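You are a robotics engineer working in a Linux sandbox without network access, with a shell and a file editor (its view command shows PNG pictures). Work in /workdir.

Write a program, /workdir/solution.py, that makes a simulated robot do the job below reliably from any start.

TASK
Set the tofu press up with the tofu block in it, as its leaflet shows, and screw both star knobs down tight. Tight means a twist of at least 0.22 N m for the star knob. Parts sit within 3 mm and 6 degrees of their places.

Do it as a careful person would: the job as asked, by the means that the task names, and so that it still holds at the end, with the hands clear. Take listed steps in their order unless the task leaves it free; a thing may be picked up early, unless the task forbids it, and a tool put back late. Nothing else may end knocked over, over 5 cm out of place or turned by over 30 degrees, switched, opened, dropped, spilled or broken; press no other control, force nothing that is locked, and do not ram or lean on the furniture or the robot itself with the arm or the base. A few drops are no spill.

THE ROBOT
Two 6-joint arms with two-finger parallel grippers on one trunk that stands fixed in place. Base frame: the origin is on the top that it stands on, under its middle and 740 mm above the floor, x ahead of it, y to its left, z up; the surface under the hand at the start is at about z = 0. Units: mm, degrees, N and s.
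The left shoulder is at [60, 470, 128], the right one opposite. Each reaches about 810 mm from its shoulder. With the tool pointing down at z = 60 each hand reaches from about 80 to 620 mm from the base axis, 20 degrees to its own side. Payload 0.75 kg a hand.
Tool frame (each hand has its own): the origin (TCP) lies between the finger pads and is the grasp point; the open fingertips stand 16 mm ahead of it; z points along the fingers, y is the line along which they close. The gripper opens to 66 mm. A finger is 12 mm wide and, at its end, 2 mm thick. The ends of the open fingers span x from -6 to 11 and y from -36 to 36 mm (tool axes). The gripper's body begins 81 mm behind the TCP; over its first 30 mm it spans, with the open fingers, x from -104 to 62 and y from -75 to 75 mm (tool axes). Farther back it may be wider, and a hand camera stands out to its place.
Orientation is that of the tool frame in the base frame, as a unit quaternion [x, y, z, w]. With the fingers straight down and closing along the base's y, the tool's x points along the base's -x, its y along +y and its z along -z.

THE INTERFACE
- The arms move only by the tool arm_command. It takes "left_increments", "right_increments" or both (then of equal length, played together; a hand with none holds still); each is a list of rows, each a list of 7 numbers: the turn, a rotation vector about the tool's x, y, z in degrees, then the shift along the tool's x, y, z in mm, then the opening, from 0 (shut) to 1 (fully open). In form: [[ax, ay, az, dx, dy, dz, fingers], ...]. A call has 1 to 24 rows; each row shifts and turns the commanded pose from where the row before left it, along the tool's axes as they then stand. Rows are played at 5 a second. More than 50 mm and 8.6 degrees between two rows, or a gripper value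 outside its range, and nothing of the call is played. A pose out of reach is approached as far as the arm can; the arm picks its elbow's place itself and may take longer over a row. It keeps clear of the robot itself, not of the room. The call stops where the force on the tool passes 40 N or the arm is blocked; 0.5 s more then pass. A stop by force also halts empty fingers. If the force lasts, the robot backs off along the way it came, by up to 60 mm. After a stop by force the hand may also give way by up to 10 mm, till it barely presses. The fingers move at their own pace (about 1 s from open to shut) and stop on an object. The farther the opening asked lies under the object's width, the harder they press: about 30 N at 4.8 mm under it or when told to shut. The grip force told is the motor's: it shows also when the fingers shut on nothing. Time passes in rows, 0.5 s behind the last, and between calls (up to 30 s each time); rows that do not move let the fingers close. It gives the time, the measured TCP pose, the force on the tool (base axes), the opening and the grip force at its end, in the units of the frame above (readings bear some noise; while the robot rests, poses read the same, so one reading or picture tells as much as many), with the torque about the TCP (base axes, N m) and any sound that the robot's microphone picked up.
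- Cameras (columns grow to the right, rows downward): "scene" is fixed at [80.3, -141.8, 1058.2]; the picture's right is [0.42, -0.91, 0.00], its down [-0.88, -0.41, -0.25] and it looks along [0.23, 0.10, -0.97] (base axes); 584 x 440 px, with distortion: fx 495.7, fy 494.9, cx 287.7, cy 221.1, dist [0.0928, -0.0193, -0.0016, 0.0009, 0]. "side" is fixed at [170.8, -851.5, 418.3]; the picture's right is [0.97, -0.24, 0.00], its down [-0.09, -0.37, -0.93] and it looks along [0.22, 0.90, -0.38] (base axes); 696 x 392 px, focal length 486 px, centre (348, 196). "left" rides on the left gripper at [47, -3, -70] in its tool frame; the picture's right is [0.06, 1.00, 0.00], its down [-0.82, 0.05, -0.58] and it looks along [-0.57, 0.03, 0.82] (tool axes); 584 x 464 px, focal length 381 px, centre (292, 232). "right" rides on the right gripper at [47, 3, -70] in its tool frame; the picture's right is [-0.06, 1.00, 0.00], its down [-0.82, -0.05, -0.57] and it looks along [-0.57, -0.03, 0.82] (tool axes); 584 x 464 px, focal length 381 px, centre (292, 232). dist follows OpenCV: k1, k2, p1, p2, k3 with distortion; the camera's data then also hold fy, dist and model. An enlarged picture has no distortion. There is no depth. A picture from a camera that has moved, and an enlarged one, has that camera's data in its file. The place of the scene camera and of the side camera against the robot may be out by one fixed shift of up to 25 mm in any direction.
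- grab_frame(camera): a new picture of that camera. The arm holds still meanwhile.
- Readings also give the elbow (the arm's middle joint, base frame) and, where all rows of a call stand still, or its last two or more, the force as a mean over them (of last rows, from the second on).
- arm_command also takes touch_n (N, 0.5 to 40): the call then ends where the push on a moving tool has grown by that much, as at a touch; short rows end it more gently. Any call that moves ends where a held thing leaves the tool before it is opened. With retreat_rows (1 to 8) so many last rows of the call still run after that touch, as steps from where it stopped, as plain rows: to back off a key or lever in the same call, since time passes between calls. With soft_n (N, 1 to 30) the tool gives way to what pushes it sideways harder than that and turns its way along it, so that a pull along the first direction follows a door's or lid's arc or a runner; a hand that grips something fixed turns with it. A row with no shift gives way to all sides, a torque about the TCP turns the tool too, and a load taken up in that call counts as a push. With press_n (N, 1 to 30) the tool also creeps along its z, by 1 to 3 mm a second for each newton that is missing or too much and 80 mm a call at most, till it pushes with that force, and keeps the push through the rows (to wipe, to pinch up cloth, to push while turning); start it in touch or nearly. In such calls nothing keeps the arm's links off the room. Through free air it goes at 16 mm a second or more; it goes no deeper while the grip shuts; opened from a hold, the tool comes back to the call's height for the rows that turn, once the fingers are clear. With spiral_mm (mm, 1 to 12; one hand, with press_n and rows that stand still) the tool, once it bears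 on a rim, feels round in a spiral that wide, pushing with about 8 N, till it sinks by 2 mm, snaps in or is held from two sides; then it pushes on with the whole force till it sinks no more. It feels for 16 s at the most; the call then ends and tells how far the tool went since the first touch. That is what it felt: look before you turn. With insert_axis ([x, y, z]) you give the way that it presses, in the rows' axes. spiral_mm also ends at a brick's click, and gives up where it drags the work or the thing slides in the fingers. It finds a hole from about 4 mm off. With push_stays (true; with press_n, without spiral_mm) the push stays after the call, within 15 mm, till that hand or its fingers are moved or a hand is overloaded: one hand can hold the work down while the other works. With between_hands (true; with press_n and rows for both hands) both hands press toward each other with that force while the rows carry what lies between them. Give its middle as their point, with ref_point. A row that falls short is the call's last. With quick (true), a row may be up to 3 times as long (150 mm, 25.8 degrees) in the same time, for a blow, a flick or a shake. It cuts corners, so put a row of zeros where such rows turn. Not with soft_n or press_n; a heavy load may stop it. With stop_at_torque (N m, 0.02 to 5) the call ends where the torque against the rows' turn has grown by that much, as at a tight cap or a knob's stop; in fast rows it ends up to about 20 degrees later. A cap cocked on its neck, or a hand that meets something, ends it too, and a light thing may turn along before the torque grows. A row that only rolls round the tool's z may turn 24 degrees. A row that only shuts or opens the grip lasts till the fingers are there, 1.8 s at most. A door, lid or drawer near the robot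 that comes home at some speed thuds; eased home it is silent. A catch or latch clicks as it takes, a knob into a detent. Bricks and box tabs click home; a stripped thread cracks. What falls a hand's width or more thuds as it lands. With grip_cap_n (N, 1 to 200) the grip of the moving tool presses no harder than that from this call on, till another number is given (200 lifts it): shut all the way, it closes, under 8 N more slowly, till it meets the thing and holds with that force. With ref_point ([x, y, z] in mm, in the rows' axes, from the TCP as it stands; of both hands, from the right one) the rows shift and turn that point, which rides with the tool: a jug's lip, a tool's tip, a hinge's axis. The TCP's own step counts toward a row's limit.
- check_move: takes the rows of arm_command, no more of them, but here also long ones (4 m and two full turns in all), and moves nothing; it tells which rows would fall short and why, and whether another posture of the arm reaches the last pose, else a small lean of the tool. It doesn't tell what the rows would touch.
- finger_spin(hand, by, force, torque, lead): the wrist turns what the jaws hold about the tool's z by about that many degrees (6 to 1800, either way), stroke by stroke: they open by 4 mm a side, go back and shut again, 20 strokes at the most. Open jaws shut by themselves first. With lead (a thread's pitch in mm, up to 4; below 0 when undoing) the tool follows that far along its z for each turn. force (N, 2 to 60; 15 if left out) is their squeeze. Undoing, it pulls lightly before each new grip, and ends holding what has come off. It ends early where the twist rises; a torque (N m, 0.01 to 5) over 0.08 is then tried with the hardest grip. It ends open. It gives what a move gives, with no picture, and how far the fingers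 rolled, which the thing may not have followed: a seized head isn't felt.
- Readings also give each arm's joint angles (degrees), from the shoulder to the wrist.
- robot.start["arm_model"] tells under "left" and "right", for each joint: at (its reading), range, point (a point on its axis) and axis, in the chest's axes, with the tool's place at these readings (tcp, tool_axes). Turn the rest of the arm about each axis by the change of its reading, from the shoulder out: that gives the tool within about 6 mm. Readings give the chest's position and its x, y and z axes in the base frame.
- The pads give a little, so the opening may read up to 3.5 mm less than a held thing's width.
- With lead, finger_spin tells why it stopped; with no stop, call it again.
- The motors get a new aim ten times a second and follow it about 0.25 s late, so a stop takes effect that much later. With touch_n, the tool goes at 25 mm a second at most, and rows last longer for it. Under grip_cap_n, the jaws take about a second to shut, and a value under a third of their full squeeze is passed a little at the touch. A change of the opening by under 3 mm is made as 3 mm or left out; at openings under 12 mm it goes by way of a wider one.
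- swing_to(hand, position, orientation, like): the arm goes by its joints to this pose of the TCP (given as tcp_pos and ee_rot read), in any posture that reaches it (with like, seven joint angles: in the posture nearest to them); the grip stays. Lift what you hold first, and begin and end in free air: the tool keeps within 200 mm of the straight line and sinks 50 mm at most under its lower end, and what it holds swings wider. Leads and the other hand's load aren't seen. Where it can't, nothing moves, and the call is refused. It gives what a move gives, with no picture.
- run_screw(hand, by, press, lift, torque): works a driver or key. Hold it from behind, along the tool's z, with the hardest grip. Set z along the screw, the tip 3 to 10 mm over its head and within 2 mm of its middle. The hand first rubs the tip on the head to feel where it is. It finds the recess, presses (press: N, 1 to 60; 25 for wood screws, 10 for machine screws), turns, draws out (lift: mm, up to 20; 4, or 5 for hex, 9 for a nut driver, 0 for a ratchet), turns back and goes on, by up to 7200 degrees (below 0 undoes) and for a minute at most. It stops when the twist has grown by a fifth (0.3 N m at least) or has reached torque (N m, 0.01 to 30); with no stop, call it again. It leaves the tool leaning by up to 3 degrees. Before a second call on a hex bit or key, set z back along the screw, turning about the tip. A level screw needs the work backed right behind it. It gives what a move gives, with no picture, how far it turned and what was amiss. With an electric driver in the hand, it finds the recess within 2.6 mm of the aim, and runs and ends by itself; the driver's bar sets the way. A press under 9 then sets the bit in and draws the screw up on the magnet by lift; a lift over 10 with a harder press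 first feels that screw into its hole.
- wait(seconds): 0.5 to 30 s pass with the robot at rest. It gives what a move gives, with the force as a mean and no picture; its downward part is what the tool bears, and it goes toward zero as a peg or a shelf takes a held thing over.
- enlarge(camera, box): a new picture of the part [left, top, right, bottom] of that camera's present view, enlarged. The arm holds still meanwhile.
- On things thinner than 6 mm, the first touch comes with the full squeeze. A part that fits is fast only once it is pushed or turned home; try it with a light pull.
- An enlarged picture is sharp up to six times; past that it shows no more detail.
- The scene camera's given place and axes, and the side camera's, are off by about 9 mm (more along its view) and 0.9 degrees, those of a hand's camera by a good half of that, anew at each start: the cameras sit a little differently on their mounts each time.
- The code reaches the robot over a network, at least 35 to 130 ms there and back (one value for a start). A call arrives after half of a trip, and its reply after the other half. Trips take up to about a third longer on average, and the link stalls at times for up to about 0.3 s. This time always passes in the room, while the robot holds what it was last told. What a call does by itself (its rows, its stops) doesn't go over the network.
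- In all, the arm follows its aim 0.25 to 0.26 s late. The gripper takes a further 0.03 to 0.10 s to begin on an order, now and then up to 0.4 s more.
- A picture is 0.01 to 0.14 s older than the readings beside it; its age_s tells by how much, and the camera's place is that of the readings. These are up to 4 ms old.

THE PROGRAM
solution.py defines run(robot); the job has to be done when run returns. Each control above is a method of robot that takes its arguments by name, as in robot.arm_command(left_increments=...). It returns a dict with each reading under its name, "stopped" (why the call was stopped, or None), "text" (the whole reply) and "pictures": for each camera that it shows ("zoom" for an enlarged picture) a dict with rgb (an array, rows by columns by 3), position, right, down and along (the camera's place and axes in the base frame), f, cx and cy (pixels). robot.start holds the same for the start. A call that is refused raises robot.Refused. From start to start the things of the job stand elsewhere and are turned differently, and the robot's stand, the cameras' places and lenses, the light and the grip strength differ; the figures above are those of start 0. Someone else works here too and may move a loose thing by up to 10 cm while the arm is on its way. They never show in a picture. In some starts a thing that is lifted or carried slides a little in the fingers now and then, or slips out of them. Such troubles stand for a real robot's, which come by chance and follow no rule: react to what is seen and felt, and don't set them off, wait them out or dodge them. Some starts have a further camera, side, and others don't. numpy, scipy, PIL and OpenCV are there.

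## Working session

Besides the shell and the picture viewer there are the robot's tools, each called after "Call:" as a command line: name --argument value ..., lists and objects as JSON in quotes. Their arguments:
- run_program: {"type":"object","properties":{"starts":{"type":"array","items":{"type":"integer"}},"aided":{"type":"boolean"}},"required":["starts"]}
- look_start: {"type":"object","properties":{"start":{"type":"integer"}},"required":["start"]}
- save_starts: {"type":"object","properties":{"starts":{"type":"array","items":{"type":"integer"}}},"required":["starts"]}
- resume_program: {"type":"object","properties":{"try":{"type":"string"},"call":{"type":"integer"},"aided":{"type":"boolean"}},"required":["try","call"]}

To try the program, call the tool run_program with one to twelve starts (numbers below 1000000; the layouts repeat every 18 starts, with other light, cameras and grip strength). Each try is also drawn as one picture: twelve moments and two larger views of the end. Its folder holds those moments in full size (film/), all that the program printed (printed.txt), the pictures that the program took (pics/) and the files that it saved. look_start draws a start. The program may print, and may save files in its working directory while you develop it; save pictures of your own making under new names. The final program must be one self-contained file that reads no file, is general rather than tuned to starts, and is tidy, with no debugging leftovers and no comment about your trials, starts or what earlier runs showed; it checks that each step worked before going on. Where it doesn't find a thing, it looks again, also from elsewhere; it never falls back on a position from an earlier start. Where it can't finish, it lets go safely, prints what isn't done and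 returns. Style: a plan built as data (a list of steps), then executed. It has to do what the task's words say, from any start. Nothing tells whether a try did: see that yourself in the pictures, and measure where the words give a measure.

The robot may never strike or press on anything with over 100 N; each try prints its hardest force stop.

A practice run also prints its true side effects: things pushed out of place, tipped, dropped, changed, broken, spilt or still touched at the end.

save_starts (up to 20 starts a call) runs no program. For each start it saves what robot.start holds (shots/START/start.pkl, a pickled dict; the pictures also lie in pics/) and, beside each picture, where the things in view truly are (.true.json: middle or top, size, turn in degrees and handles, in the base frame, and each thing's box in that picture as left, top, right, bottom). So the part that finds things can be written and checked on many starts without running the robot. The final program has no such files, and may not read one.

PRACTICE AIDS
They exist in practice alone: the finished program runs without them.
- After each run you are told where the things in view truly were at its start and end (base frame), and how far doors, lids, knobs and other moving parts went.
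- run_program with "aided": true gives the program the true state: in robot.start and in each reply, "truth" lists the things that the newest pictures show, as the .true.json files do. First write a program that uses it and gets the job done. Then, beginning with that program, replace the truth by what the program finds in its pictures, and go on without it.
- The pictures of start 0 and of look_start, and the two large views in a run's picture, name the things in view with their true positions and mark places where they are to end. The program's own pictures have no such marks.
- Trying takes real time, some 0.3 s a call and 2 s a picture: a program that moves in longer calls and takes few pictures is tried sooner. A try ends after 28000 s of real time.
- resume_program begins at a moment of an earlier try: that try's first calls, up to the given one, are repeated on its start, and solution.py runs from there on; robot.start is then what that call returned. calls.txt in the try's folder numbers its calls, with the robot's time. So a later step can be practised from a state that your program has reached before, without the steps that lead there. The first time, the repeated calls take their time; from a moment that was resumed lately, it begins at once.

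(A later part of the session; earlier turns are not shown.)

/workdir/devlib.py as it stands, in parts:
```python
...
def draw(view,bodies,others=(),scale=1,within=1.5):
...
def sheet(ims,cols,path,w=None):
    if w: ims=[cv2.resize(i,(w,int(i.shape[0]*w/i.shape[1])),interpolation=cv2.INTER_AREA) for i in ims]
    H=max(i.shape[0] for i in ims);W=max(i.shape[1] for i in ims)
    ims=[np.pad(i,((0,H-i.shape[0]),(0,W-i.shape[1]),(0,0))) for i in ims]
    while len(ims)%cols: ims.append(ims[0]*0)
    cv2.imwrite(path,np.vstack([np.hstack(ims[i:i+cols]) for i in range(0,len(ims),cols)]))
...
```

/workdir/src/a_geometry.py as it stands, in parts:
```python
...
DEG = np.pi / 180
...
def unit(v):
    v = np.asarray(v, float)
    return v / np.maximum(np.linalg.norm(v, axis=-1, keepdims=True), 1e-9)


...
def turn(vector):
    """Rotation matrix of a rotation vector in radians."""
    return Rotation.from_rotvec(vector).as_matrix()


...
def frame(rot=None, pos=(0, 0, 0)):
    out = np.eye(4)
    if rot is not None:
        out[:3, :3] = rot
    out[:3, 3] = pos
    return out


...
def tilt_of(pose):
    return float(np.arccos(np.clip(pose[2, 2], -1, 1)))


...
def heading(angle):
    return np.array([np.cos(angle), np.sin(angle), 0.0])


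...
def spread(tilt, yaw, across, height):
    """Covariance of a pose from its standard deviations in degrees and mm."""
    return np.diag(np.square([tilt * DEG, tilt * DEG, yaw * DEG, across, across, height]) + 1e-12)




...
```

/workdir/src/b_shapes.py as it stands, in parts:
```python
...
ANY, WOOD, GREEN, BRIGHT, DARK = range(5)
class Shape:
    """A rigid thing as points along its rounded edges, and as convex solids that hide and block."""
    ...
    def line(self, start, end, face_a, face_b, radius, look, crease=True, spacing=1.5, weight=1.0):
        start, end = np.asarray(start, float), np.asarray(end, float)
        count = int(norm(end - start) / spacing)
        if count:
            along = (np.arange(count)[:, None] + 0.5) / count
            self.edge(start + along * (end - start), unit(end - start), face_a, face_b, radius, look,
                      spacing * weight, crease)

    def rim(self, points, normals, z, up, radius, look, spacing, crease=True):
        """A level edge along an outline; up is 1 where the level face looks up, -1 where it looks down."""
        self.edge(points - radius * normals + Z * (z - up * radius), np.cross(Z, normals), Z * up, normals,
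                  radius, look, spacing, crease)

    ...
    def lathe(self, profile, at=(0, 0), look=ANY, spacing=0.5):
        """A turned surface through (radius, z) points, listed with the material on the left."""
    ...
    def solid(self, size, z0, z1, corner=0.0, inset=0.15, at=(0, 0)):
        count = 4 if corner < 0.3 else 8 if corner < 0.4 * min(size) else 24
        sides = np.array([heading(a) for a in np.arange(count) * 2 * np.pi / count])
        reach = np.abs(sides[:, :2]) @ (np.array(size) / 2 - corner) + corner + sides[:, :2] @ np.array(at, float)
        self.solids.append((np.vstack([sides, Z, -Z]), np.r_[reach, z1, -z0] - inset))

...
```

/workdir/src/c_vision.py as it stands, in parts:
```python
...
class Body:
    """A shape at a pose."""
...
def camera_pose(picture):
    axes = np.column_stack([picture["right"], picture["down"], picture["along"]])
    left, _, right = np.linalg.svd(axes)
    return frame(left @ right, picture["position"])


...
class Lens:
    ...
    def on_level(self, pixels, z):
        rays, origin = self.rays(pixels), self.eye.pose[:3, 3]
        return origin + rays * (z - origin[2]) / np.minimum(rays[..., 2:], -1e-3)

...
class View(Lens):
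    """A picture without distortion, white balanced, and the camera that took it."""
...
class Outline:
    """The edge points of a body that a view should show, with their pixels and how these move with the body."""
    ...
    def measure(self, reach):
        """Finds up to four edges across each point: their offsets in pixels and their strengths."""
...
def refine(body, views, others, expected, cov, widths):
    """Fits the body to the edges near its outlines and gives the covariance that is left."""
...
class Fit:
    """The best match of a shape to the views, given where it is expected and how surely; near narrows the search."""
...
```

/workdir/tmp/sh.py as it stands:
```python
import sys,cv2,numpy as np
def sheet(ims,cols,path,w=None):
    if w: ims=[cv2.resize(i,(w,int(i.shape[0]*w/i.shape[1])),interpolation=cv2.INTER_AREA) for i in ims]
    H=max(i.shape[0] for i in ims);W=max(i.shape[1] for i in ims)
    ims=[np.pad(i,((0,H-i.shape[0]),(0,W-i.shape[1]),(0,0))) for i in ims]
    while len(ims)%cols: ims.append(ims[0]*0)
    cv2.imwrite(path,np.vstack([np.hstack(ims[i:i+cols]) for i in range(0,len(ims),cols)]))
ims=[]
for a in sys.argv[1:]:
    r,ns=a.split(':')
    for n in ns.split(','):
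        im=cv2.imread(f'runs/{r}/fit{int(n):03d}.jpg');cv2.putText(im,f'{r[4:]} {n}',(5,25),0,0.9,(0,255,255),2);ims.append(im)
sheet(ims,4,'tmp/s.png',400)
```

View /workdir/runs/084_start11/film.png

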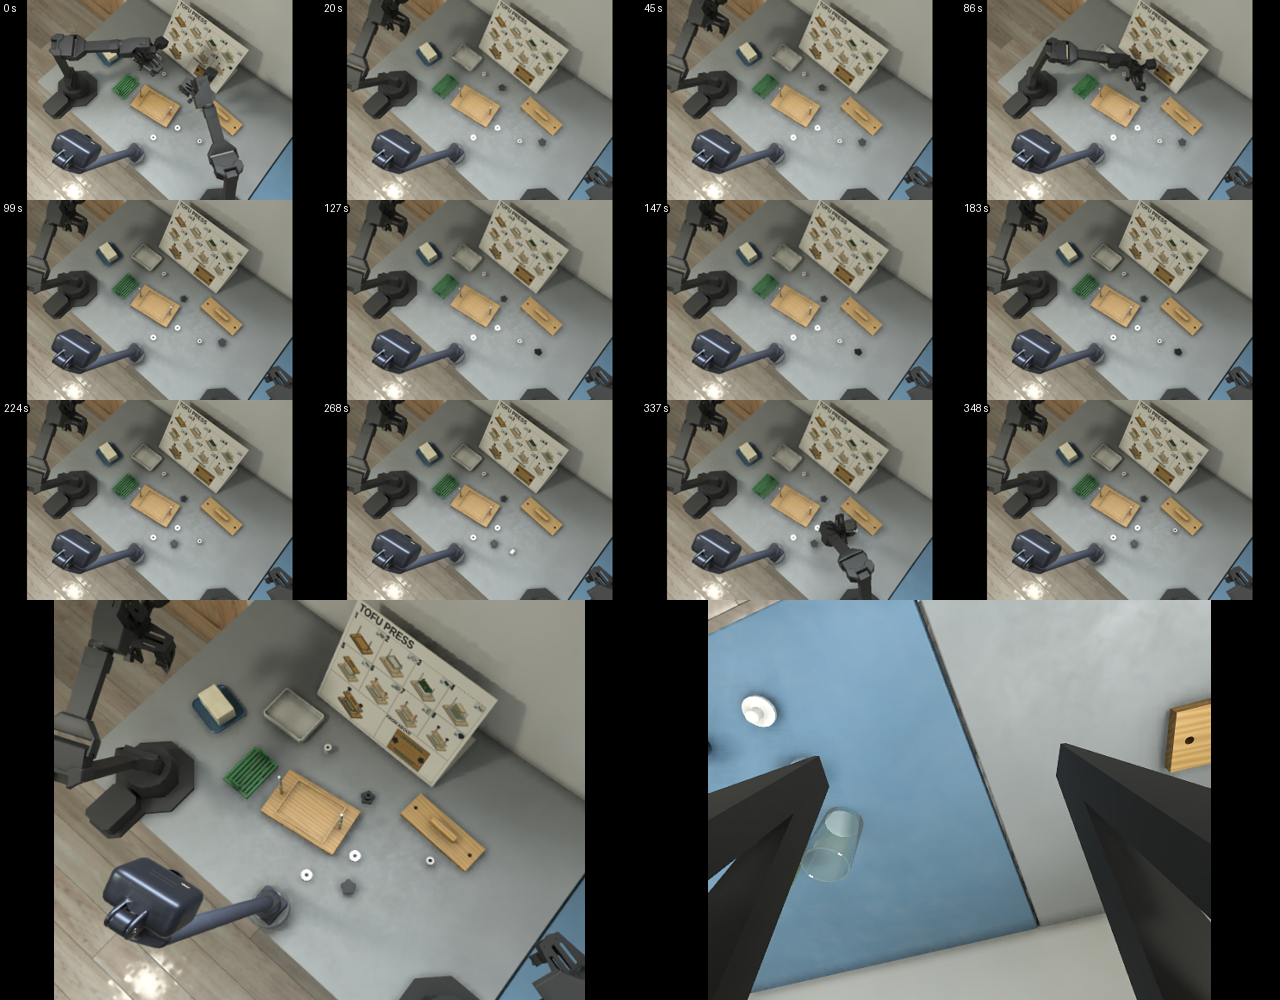

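```bash
cd /workdir && grep -E "^fit.* (left|right) star knob" runs/084_start8/fits.txt | cut -c1-140 | sed -n '7,30p'; grep -E "^fit.* (left|right) star knob" runs/084_start13/fits.txt | grep -v "tilt [0-9]$" | cut -c1-140 | head -24; python3 tmp/sh.py 084_start12:44,46,47,48,62,63,64,79,91,92,119,120
```

```text
fit057 right star knob ok sh 0.83 n 124 sur 3.9 rot [1.14 1.89 0.1 ] pos [-0.05  0.02  0.09] TRUE-est [-5.  0. -2.] tilt 95
fit059 left star knob ok sh 0.70 n 162 sur 3.0 rot [-3.6   2.59  0.25] pos [ 0.67 -3.38 -1.61] TRUE-est [-6.  2.  1.] tilt 90
fit060 left star knob ok sh 0.70 n 257 sur 1.2 rot [-0.07  0.21  0.25] pos [-0.26 -1.08  0.43] TRUE-est [-5.  3.  0.] tilt 90
fit061 left star knob ok sh 0.70 n 209 sur 0.4 rot [ 0.55  0.16 -0.16] pos [-0.35  0.51  0.59] TRUE-est [-4.  3.  1.] tilt 89
fit062 left star knob ok sh 0.73 n 207 sur 0.0 rot [ 0.1  -0.04  0.02] pos [-0.01  0.06  0.01] TRUE-est [-3.  2.  1.] tilt 89
fit063 left star knob BAD sh 0.53 n 142 sur 5.7 rot [-0.2  -0.03  1.08] pos [ 2.78 -0.57 -2.92] TRUE-est [-3.  5.  2.] tilt 90
fit064 left star knob BAD sh 0.51 n 45 sur 5.6 rot [12.59 11.08 -4.69] pos [ 0.79  2.39 -4.53] TRUE-est [-5.  6.  5.] tilt 90
fit065 left star knob BAD sh 0.55 n 31 sur 1.5 rot [0.67 4.4  0.13] pos [4.57 4.38 0.77] TRUE-est [-7.  0. -1.] tilt 90
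fit066 left star knob BAD sh 0.55 n 31 sur 1.1 rot [0.01 5.82 0.34] pos [4.67 4.56 0.49] TRUE-est [-7. -0. -1.] tilt 90
fit067 left star knob ok sh 0.66 n 151 sur 1.0 rot [0.67 1.36 0.41] pos [-1.29  0.98 -2.14] TRUE-est [-3.  1.  2.] tilt 90
fit079 left star knob BAD sh 0.24 n 196 sur 6.5 rot [-2.58  4.1   0.34] pos [-2.44 -0.11  2.27] TRUE-est [-2.  2. -2.] tilt 90
fit080 left star knob BAD sh 0.44 n 45 sur 8.4 rot [ 5.84 21.23  1.43] pos [-4.74 -1.1  -3.24] TRUE-est [-5.  5.  5.] tilt 90
fit081 left star knob ok sh 0.66 n 32 sur 0.1 rot [-1.5   0.78  0.41] pos [0.34 0.05 1.4 ] TRUE-est [-4.  2. -1.] tilt 90
fit082 left star knob ok sh 0.66 n 93 sur 5.6 rot [1.68 2.06 0.27] pos [ 0.33  0.66 -4.18] TRUE-est [-5.  2.  4.] tilt 90
fit083 left star knob BAD sh 0.73 n 232 sur 56.6 rot [-15.94  20.59  -0.26] pos [-8.45 -7.04  4.43] TRUE-est [-2.  4.  1.] tilt 90
fit095 right star knob ok sh 0.75 n 202 sur 6.9 rot [ 5.31 -8.06 -0.09] pos [0.23 3.01 1.09] TRUE-est [-1.  1. -0.] tilt 90
fit096 right star knob ok sh 0.75 n 281 sur 5.0 rot [ 0.15 -0.47  0.06] pos [1.51 1.86 1.92] TRUE-est [-3.  0. -1.] tilt 90
fit097 right star knob ok sh 0.71 n 248 sur 0.3 rot [0.08 0.02 0.27] pos [-0.22 -0.01  0.82] TRUE-est [-2.  0. -0.] tilt 91
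fit098 right star knob ok sh 0.73 n 249 sur 0.0 rot [-0.08 -0.05  0.05] pos [ 0.04 -0.07  0.  ] TRUE-est [-2.  0. -2.] tilt 89
fit099 right star knob BAD sh 0.39 n 178 sur 4.8 rot [ 0.07 -0.13  3.72] pos [-6.07 -1.75  1.06] TRUE-est [-2. -1. -1.] tilt 90
fit100 right star knob ok sh 0.77 n 53 sur 3.5 rot [  7.23 -12.44  -0.05] pos [-2.78  1.17 -0.29] TRUE-est [-1. -2.  1.] tilt 90
fit101 right star knob ok sh 0.74 n 168 sur 1.4 rot [ 1.6  -3.29 -0.85] pos [1.08 0.2  0.27] TRUE-est [-2. -1.  1.] tilt 90
fit102 right star knob ok sh 0.60 n 148 sur 7.7 rot [0.3  0.27 0.82] pos [ 3.12 -1.81  1.55] TRUE-est [-5.  1. -0.] tilt 90
fit103 right star knob ok sh 0.64 n 74 sur 8.8 rot [-0.07  0.27  3.43] pos [-1.41  0.08  2.94] TRUE-est [-3. -0. -3.] tilt 92
fit038 right star knob ok sh 0.89 n 160 sur 1.0 rot [ 1.    0.41 -0.98] pos [ 0.16 -0.79 -1.47] TRUE-est [-3. -0. -2.] tilt 58
fit039 right star knob ok sh 0.83 n 226 sur 1.5 rot [-0.46 -0.03 -0.45] pos [-0.22 -0.4   0.72] TRUE-est [-3. -0. -3.] tilt 58
fit040 right star knob ok sh 0.91 n 127 sur 0.6 rot [0.11 1.16 0.24] pos [ 0.41 -0.4   0.01] TRUE-est [-3. -0. -3.] tilt 57
fit057 right star knob ok sh 0.68 n 248 sur 2.1 rot [ 0.24 -0.19 -0.41] pos [-0.93  0.83 -0.52] TRUE-est [-3. -2.  1.] tilt 180
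fit058 right star knob ok sh 0.85 n 282 sur 7.5 rot [-0.22 -0.7  -0.07] pos [ 0.72  0.19 -0.34] TRUE-est [-4. -2.  1.] tilt 180
fit059 right star knob ok sh 0.87 n 128 sur 0.4 rot [-0.81 -0.37  0.22] pos [ 0.24 -0.03  0.4 ] TRUE-est [-4. -2. -0.] tilt 179
fit060 right star knob ok sh 0.83 n 130 sur 2.8 rot [0.27 0.47 0.7 ] pos [-0.    0.01 -0.04] TRUE-est [-6. -0. -1.] tilt 95
fit062 right star knob ok sh 0.62 n 190 sur 17.9 rot [ 23.63 -16.53   1.6 ] pos [ 6.92  5.56 -0.89] TRUE-est [-5.  0.  3.] tilt 90
fit063 right star knob BAD sh 0.54 n 194 sur 4.6 rot [ 0.42 -0.09  0.84] pos [0.29 3.6  1.03] TRUE-est [-5. -4.  1.] tilt 90
fit075 right star knob ok sh 0.62 n 193 sur 16.3 rot [ 23.26 -16.33   1.01] pos [ 6.27  5.69 -0.9 ] TRUE-est [-5.  0.  3.] tilt 90
fit076 right star knob BAD sh 0.49 n 198 sur 36.6 rot [2.93 1.75 2.21] pos [-0.68  3.03  4.59] TRUE-est [-5. -2. -2.] tilt 90
fit088 right star knob ok sh 0.70 n 164 sur 8.6 rot [-15.5   11.22   3.28] pos [-3.38 -3.85  1.3 ] TRUE-est [-3. -2. -0.] tilt 90
fit089 right star knob ok sh 0.73 n 185 sur 6.8 rot [-0.04 -0.73  0.16] pos [1.58 1.91 2.08] TRUE-est [-4. -3. -2.] tilt 90
fit090 right star knob BAD sh 0.49 n 159 sur 4.2 rot [ 1.17  3.3  -1.03] pos [-1.2   1.09 -0.33] TRUE-est [-4. -3.  0.] tilt 90
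fit091 right star knob BAD sh 0.53 n 163 sur 1.8 rot [ 3.5   6.53 -2.53] pos [-0.83  1.27  0.48] TRUE-est [-5. -2. -1.] tilt 90
fit104 right star knob ok sh 0.68 n 164 sur 14.7 rot [ 0.65 13.03 -0.37] pos [-3.95  1.18  0.89] TRUE-est [-4. -4.  0.] tilt 90
fit105 right star knob ok sh 0.56 n 171 sur 6.5 rot [-0.13 -0.04  0.08] pos [ 1.31 -1.01  2.61] TRUE-est [-6. -2. -2.] tilt 90
fit106 right star knob BAD sh 0.50 n 156 sur 5.4 rot [ 2.76  1.39 -0.66] pos [-0.43  3.15 -0.37] TRUE-est [-4. -4.  1.] tilt 90
fit107 right star knob ok sh 0.62 n 110 sur 4.0 rot [-9.21 -1.55  4.08] pos [-0.43  1.66 -1.77] TRUE-est [-3. -6.  3.] tilt 90
fit108 right star knob ok sh 0.94 n 124 sur 10.3 rot [ 3.8  -0.04  0.29] pos [-0.18  1.23  2.19] TRUE-est [-5. -2. -0.] tilt 16
```

View /workdir/tmp/s.png

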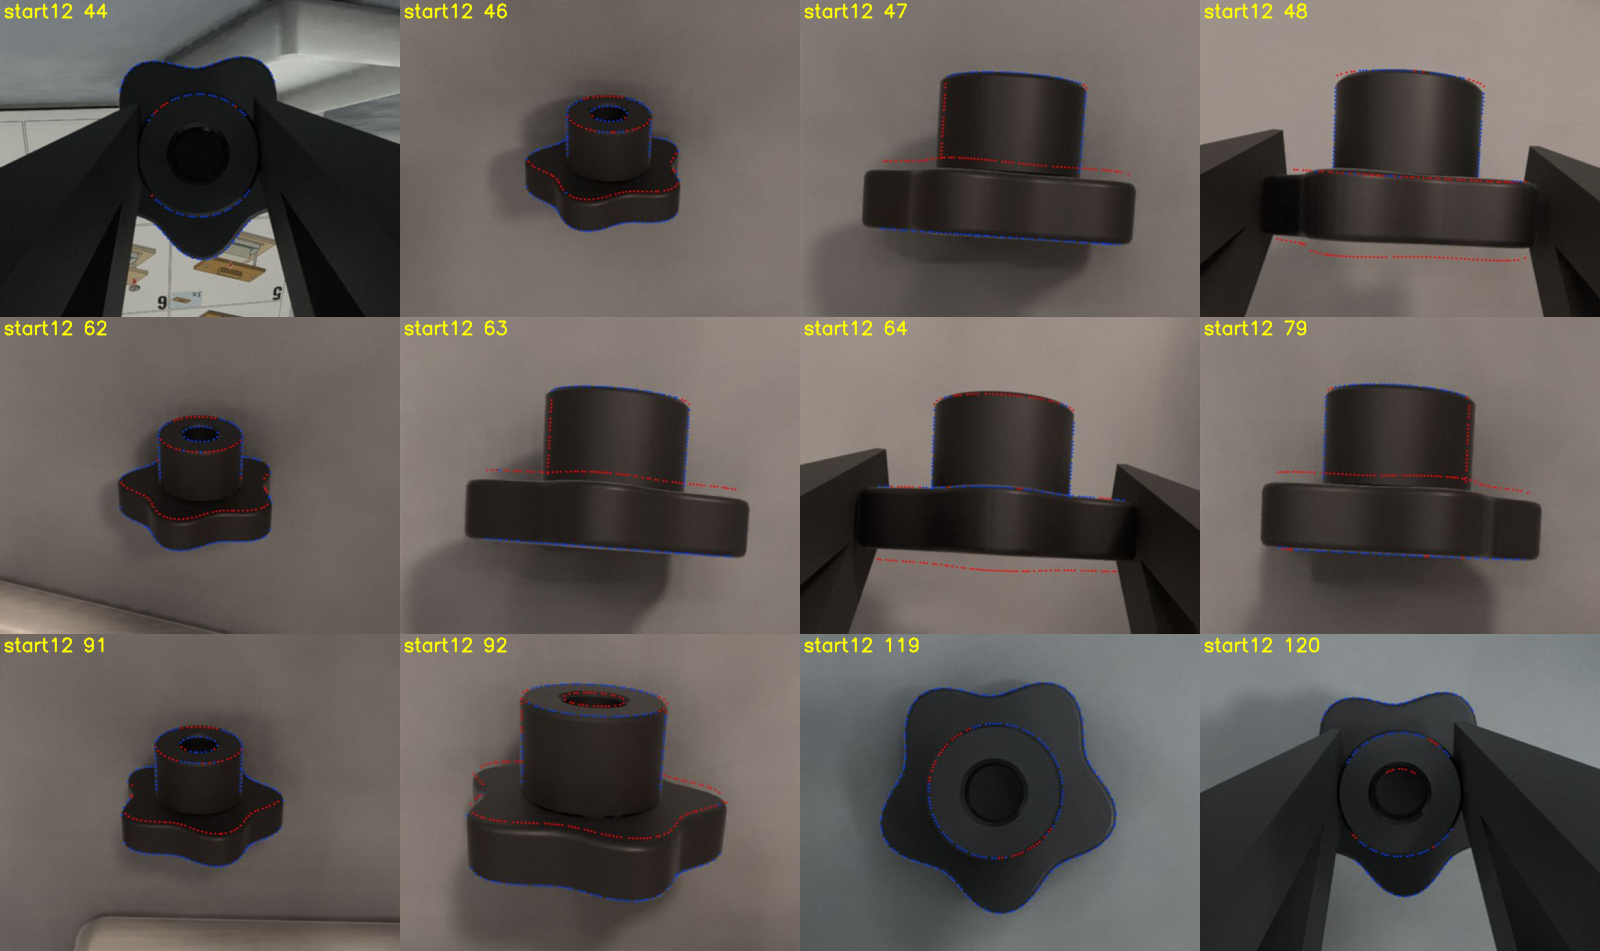

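```bash
cd /workdir && cat > kd.py <<'E'
from devlib import *
import os
from multiprocessing import Pool
def load(path):
    d=json.load(open(path[:-4]+'.json'));d['rgb']=cv2.imread(path)[:,:,::-1];return d
def match(run,n):
    f=cv2.imread(f'runs/{run}/fit{n:03d}.jpg');best=(1e9,None)
    for p in glob.glob(f'runs/{run}/pics/*.png'):
        im=cv2.imread(p)
        if im.shape==f.shape: best=min(best,(np.abs(im.astype(int)-f).mean(),p))
    return best
if __name__=='__main__':
    print(len(glob.glob('runs/084_start12/pics/*.png')))
    for n in (46,47,63,79,92,119): print(n,match('084_start12',n))
    print(open(sorted(glob.glob('runs/084_start12/pics/*zoom*.json'))[3]).read()[:900])
E
python3 kd.py; nproc
```

```text
635
46 (np.float64(1.599671803652968), 'runs/084_start12/pics/298_zoom.png')
47 (np.float64(1.6285193768697843), 'runs/084_start12/pics/301_zoom.png')
63 (np.float64(1.6311346146276178), 'runs/084_start12/pics/426_zoom.png')
79 (np.float64(1.6152008541961895), 'runs/084_start12/pics/549_zoom.png')
92 (np.float64(1.9693416883168005), 'runs/084_start12/pics/637_zoom.png')
119 (np.float64(2.016430729412691), 'runs/084_start12/pics/825_zoom.png')
{"position": [18.3, 89.7, 1066.5], "right": [-0.3035, -0.9528, 0.0], "down": [-0.9343, 0.2976, -0.1961], "along": [0.1869, -0.0595, -0.9806], "f": 2303.8, "cx": 783.4, "cy": 488.0, "age_s": 0.096}
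2
```

```bash
cd /workdir && cat > kd.py <<'E'
from devlib import *
def load(path):
    d=json.load(open(path[:-4]+'.json'));d['rgb']=cv2.imread(path)[:,:,::-1];return d
def kshape(top=21.4,under=13.5,rad=1.2,hub=9.85,mean=17.85,amp=2.15,hole=4.2,hb=0.0):
    shape, angles = Shape(), np.arange(240) * np.pi / 120
    outline = np.array([(mean + amp * np.cos(5 * a)) * heading(a) for a in angles])
    normals = np.cross(unit(np.roll(outline, -1, 0) - np.roll(outline, 1, 0)), Z)
    shape.rim(outline, normals, top, 1, rad, DARK, 0.5)
    shape.rim(outline, normals, under, -1, rad, DARK, 0.5)
    for point, before, after in zip(outline[::4], np.roll(normals, 2, 0)[::4], np.roll(normals, -2, 0)[::4]):
        if np.cross(before, after)[2] > 0:
            shape.line(point + Z * (under+rad), point + Z * (top-rad), before, after, 0, DARK, crease=False, spacing=0.5)
    shape.lathe([(0, 0), (hub, 0), (hub, under)], look=DARK)
    shape.lathe([(hole, 8), (hole, 0), (hub, 0)])
    shape.solid((31, 31), under, top, 15.5, 0.7)
    shape.solid((2*hub, 2*hub), 0, under, hub, 0.3)
    for lobe in range(5):
        shape.solid((12, 12), under, top, 6, 0.7, 14 * heading(lobe * 72 * DEG)[:2])
    return shape
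def score(body,view):
    o=Outline(view,body,pitch=4);o.measure(4)
    return float((o.strengths.clip(0,0.4)/0.4*np.exp(-0.5*(o.offsets/1.0)**2)).max(1).mean())
if __name__=='__main__':
    sh=kshape();data=[]
    for n,at in ((298,(257,146)),(301,(257,146)),(426,(290,273)),(549,(290,246)),(637,(290,246))):
        p=load(f'runs/084_start12/pics/{n}_zoom.png');v=View(p,Body(None,camera_pose(p)))
        m=v.grey<0.55*np.median(v.grey);m=cv2.erode(m.astype(np.uint8),np.ones((9,9)));k,lab,st,ce=cv2.connectedComponentsWithStats(m);c=ce[1+st[1:,4].argmax()]
        pt=v.on_level(c,18);best=(0,None)
        for yaw in range(0,360,30):
            rot=turn(Z*yaw*DEG)@turn(Y*90*DEG)@turn(Z*36*DEG)
            pose=frame(rot,pt-rot@Z*13)
            f=Fit(sh,pose,spread(8,12,4,6),[v],tries=1)
            best=max(best,(score(Body(sh,f.pose),v),f.pose),key=lambda e:e[0])
        print(n,best[0],tilt_of(best[1])/DEG,best[1][:3,3]);data.append([v,best[1]])
    def total(par,keep=False):
        s=kshape(**par);t=0
        for d in data:
            b=Body(s,d[1]);refine(b,[d[0]],[],d[1],spread(5,5,4,6),(4,2.5,1.5,1,1));t+=score(b,d[0])
            if keep: d[1]=b.pose
        return t/len(data)
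    par=dict(top=21.4,under=13.5,rad=1.2,hub=9.85,hole=4.2,amp=2.15);cur=total(par,True)
    for step in (0.5,0.5,0.25,0.25,0.12):
        for k in par:
            for sgn in (1,-1):
                q=dict(par);q[k]+=sgn*step
                if q['rad']<0.1: continue
                t=total(q)
                if t>cur: par=q;cur=total(par,True);break
        print(par,cur)
    sheet([draw(v,[Body(kshape(**par),p)]) for v,p in data],3,'tmp/s.png',520)
E
time python3 kd.py
```

```text
298 0.562711775302887 93.94583372867844 [235.71 137.01  13.83]
301 0.7494731545448303 90.29774279649278 [242.98 132.52  24.12]
426 0.7283170819282532 92.66458916207029 [269.25 261.    24.09]
549 0.740873396396637 90.2427872800844 [270.1  240.13  20.03]
637 0.5176407694816589 88.70460917768958 [301.73 234.91  18.38]
{'top': 21.4, 'under': 13.5, 'rad': 1.2, 'hub': 10.35, 'hole': 4.2, 'amp': 2.15} 0.6833731770515442
{'top': 21.4, 'under': 13.5, 'rad': 1.2, 'hub': 10.35, 'hole': 4.2, 'amp': 2.15} 0.6833731770515442
{'top': 21.4, 'under': 13.5, 'rad': 1.2, 'hub': 10.35, 'hole': 4.2, 'amp': 2.15} 0.6833731770515442
{'top': 21.4, 'under': 13.5, 'rad': 1.2, 'hub': 10.35, 'hole': 4.2, 'amp': 2.15} 0.6833731770515442
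{'top': 21.4, 'under': 13.38, 'rad': 1.3199999999999998, 'hub': 10.35, 'hole': 4.2, 'amp': 2.15} 0.6999717473983764
real	0m14.048s
user	0m13.863s
sys	0m0.228s
```

View /workdir/tmp/s.png

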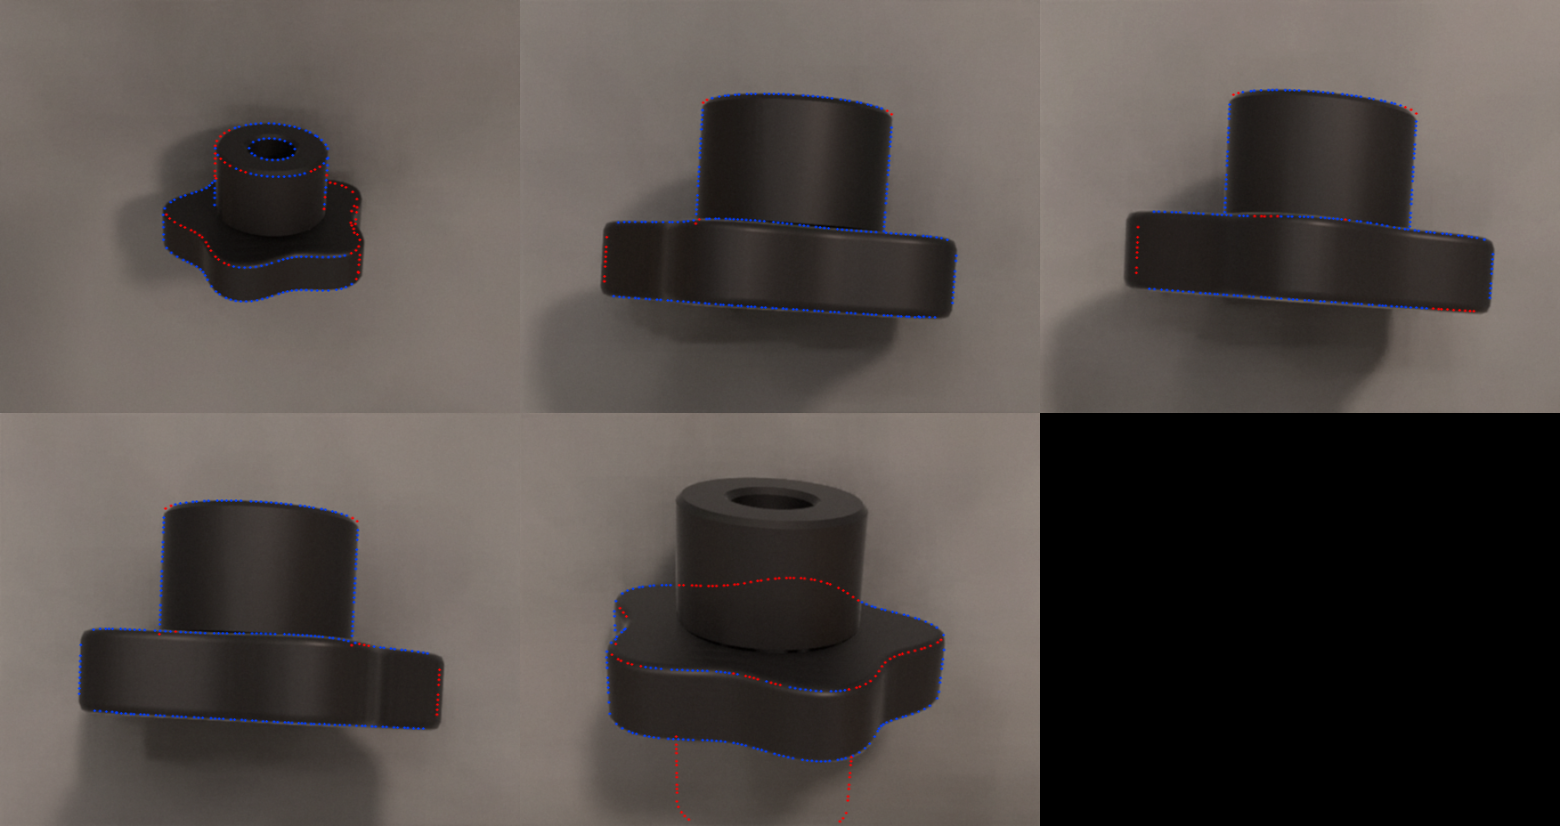

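```bash
cd /workdir && python3 - <<'E'
s=open('kd.py').read()
s=s.replace("shape.lathe([(0, 0), (hub, 0), (hub, under)], look=DARK)","shape.lathe([(0, 0), (hub-hb, 0), (hub, hb), (hub, under)], look=DARK)").replace("hb=0.0","hb=0.6")
s=s.replace("sh=kshape();","sh=kshape(22,14,1,10);")
s=s.replace("for yaw in range(0,360,30):","for yaw,roll in itertools.product(range(0,360,30),(36,12,60)):").replace("turn(Z*36*DEG)","turn(Z*roll*DEG)")
s=s.replace("best=max(best,(score(Body(sh,f.pose),v),f.pose)","b=Body(sh,f.pose);refine(b,[v],[],f.pose,spread(10,10,4,15),(8,6,4,2.5,1.5,1,1));f.pose=b.pose\n            best=max(best,(score(Body(sh,f.pose),v),f.pose)")
s=s.replace("par=dict(top=21.4,under=13.5,rad=1.2,hub=9.85,hole=4.2,amp=2.15)","par=dict(top=22,under=14,rad=1,hub=10,hole=4.2,amp=2.15,mean=17.85)")
s=s.replace("for step in (0.5,0.5,0.25,0.25,0.12):","for step in (0.3,0.3,0.2,0.2,0.1,0.1,0.1):")
s=s.replace("spread(5,5,4,6),(4,2.5,1.5,1,1)","spread(10,10,4,15),(5,4,2.5,1.5,1,1)")
open('kd.py','w').write(s)
E
time python3 kd.py
```

```text
298 0.4962884485721588 94.2614317412595 [236.63 137.09  11.1 ]
301 0.6765592694282532 90.20290018974013 [242.47 131.89  21.12]
426 0.5959101319313049 91.64518086859562 [268.04 262.94  15.26]
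549 0.6223770380020142 90.04651762465035 [269.45 240.39  16.46]
637 0.49452510476112366 89.01341391626961 [302.42 234.71  18.02]
{'top': 22, 'under': 13.7, 'rad': 0.7, 'hub': 10, 'hole': 4.5, 'amp': 2.15, 'mean': 17.85} 0.6261010050773621
{'top': 22, 'under': 13.7, 'rad': 0.7, 'hub': 10, 'hole': 4.8, 'amp': 2.15, 'mean': 17.85} 0.629945945739746
{'top': 22, 'under': 13.7, 'rad': 0.7, 'hub': 10, 'hole': 5.0, 'amp': 2.15, 'mean': 17.85} 0.6303922891616821
{'top': 22, 'under': 13.7, 'rad': 0.7, 'hub': 10, 'hole': 5.0, 'amp': 2.15, 'mean': 17.85} 0.6303922891616821
{'top': 22, 'under': 13.7, 'rad': 0.7, 'hub': 10, 'hole': 4.9, 'amp': 2.15, 'mean': 17.85} 0.6309219837188721
{'top': 22, 'under': 13.7, 'rad': 0.7, 'hub': 10, 'hole': 4.9, 'amp': 2.15, 'mean': 17.85} 0.6309219837188721
{'top': 22, 'under': 13.7, 'rad': 0.7, 'hub': 10, 'hole': 4.9, 'amp': 2.15, 'mean': 17.85} 0.6309219837188721
real	0m35.331s
user	0m35.036s
sys	0m0.211s
```

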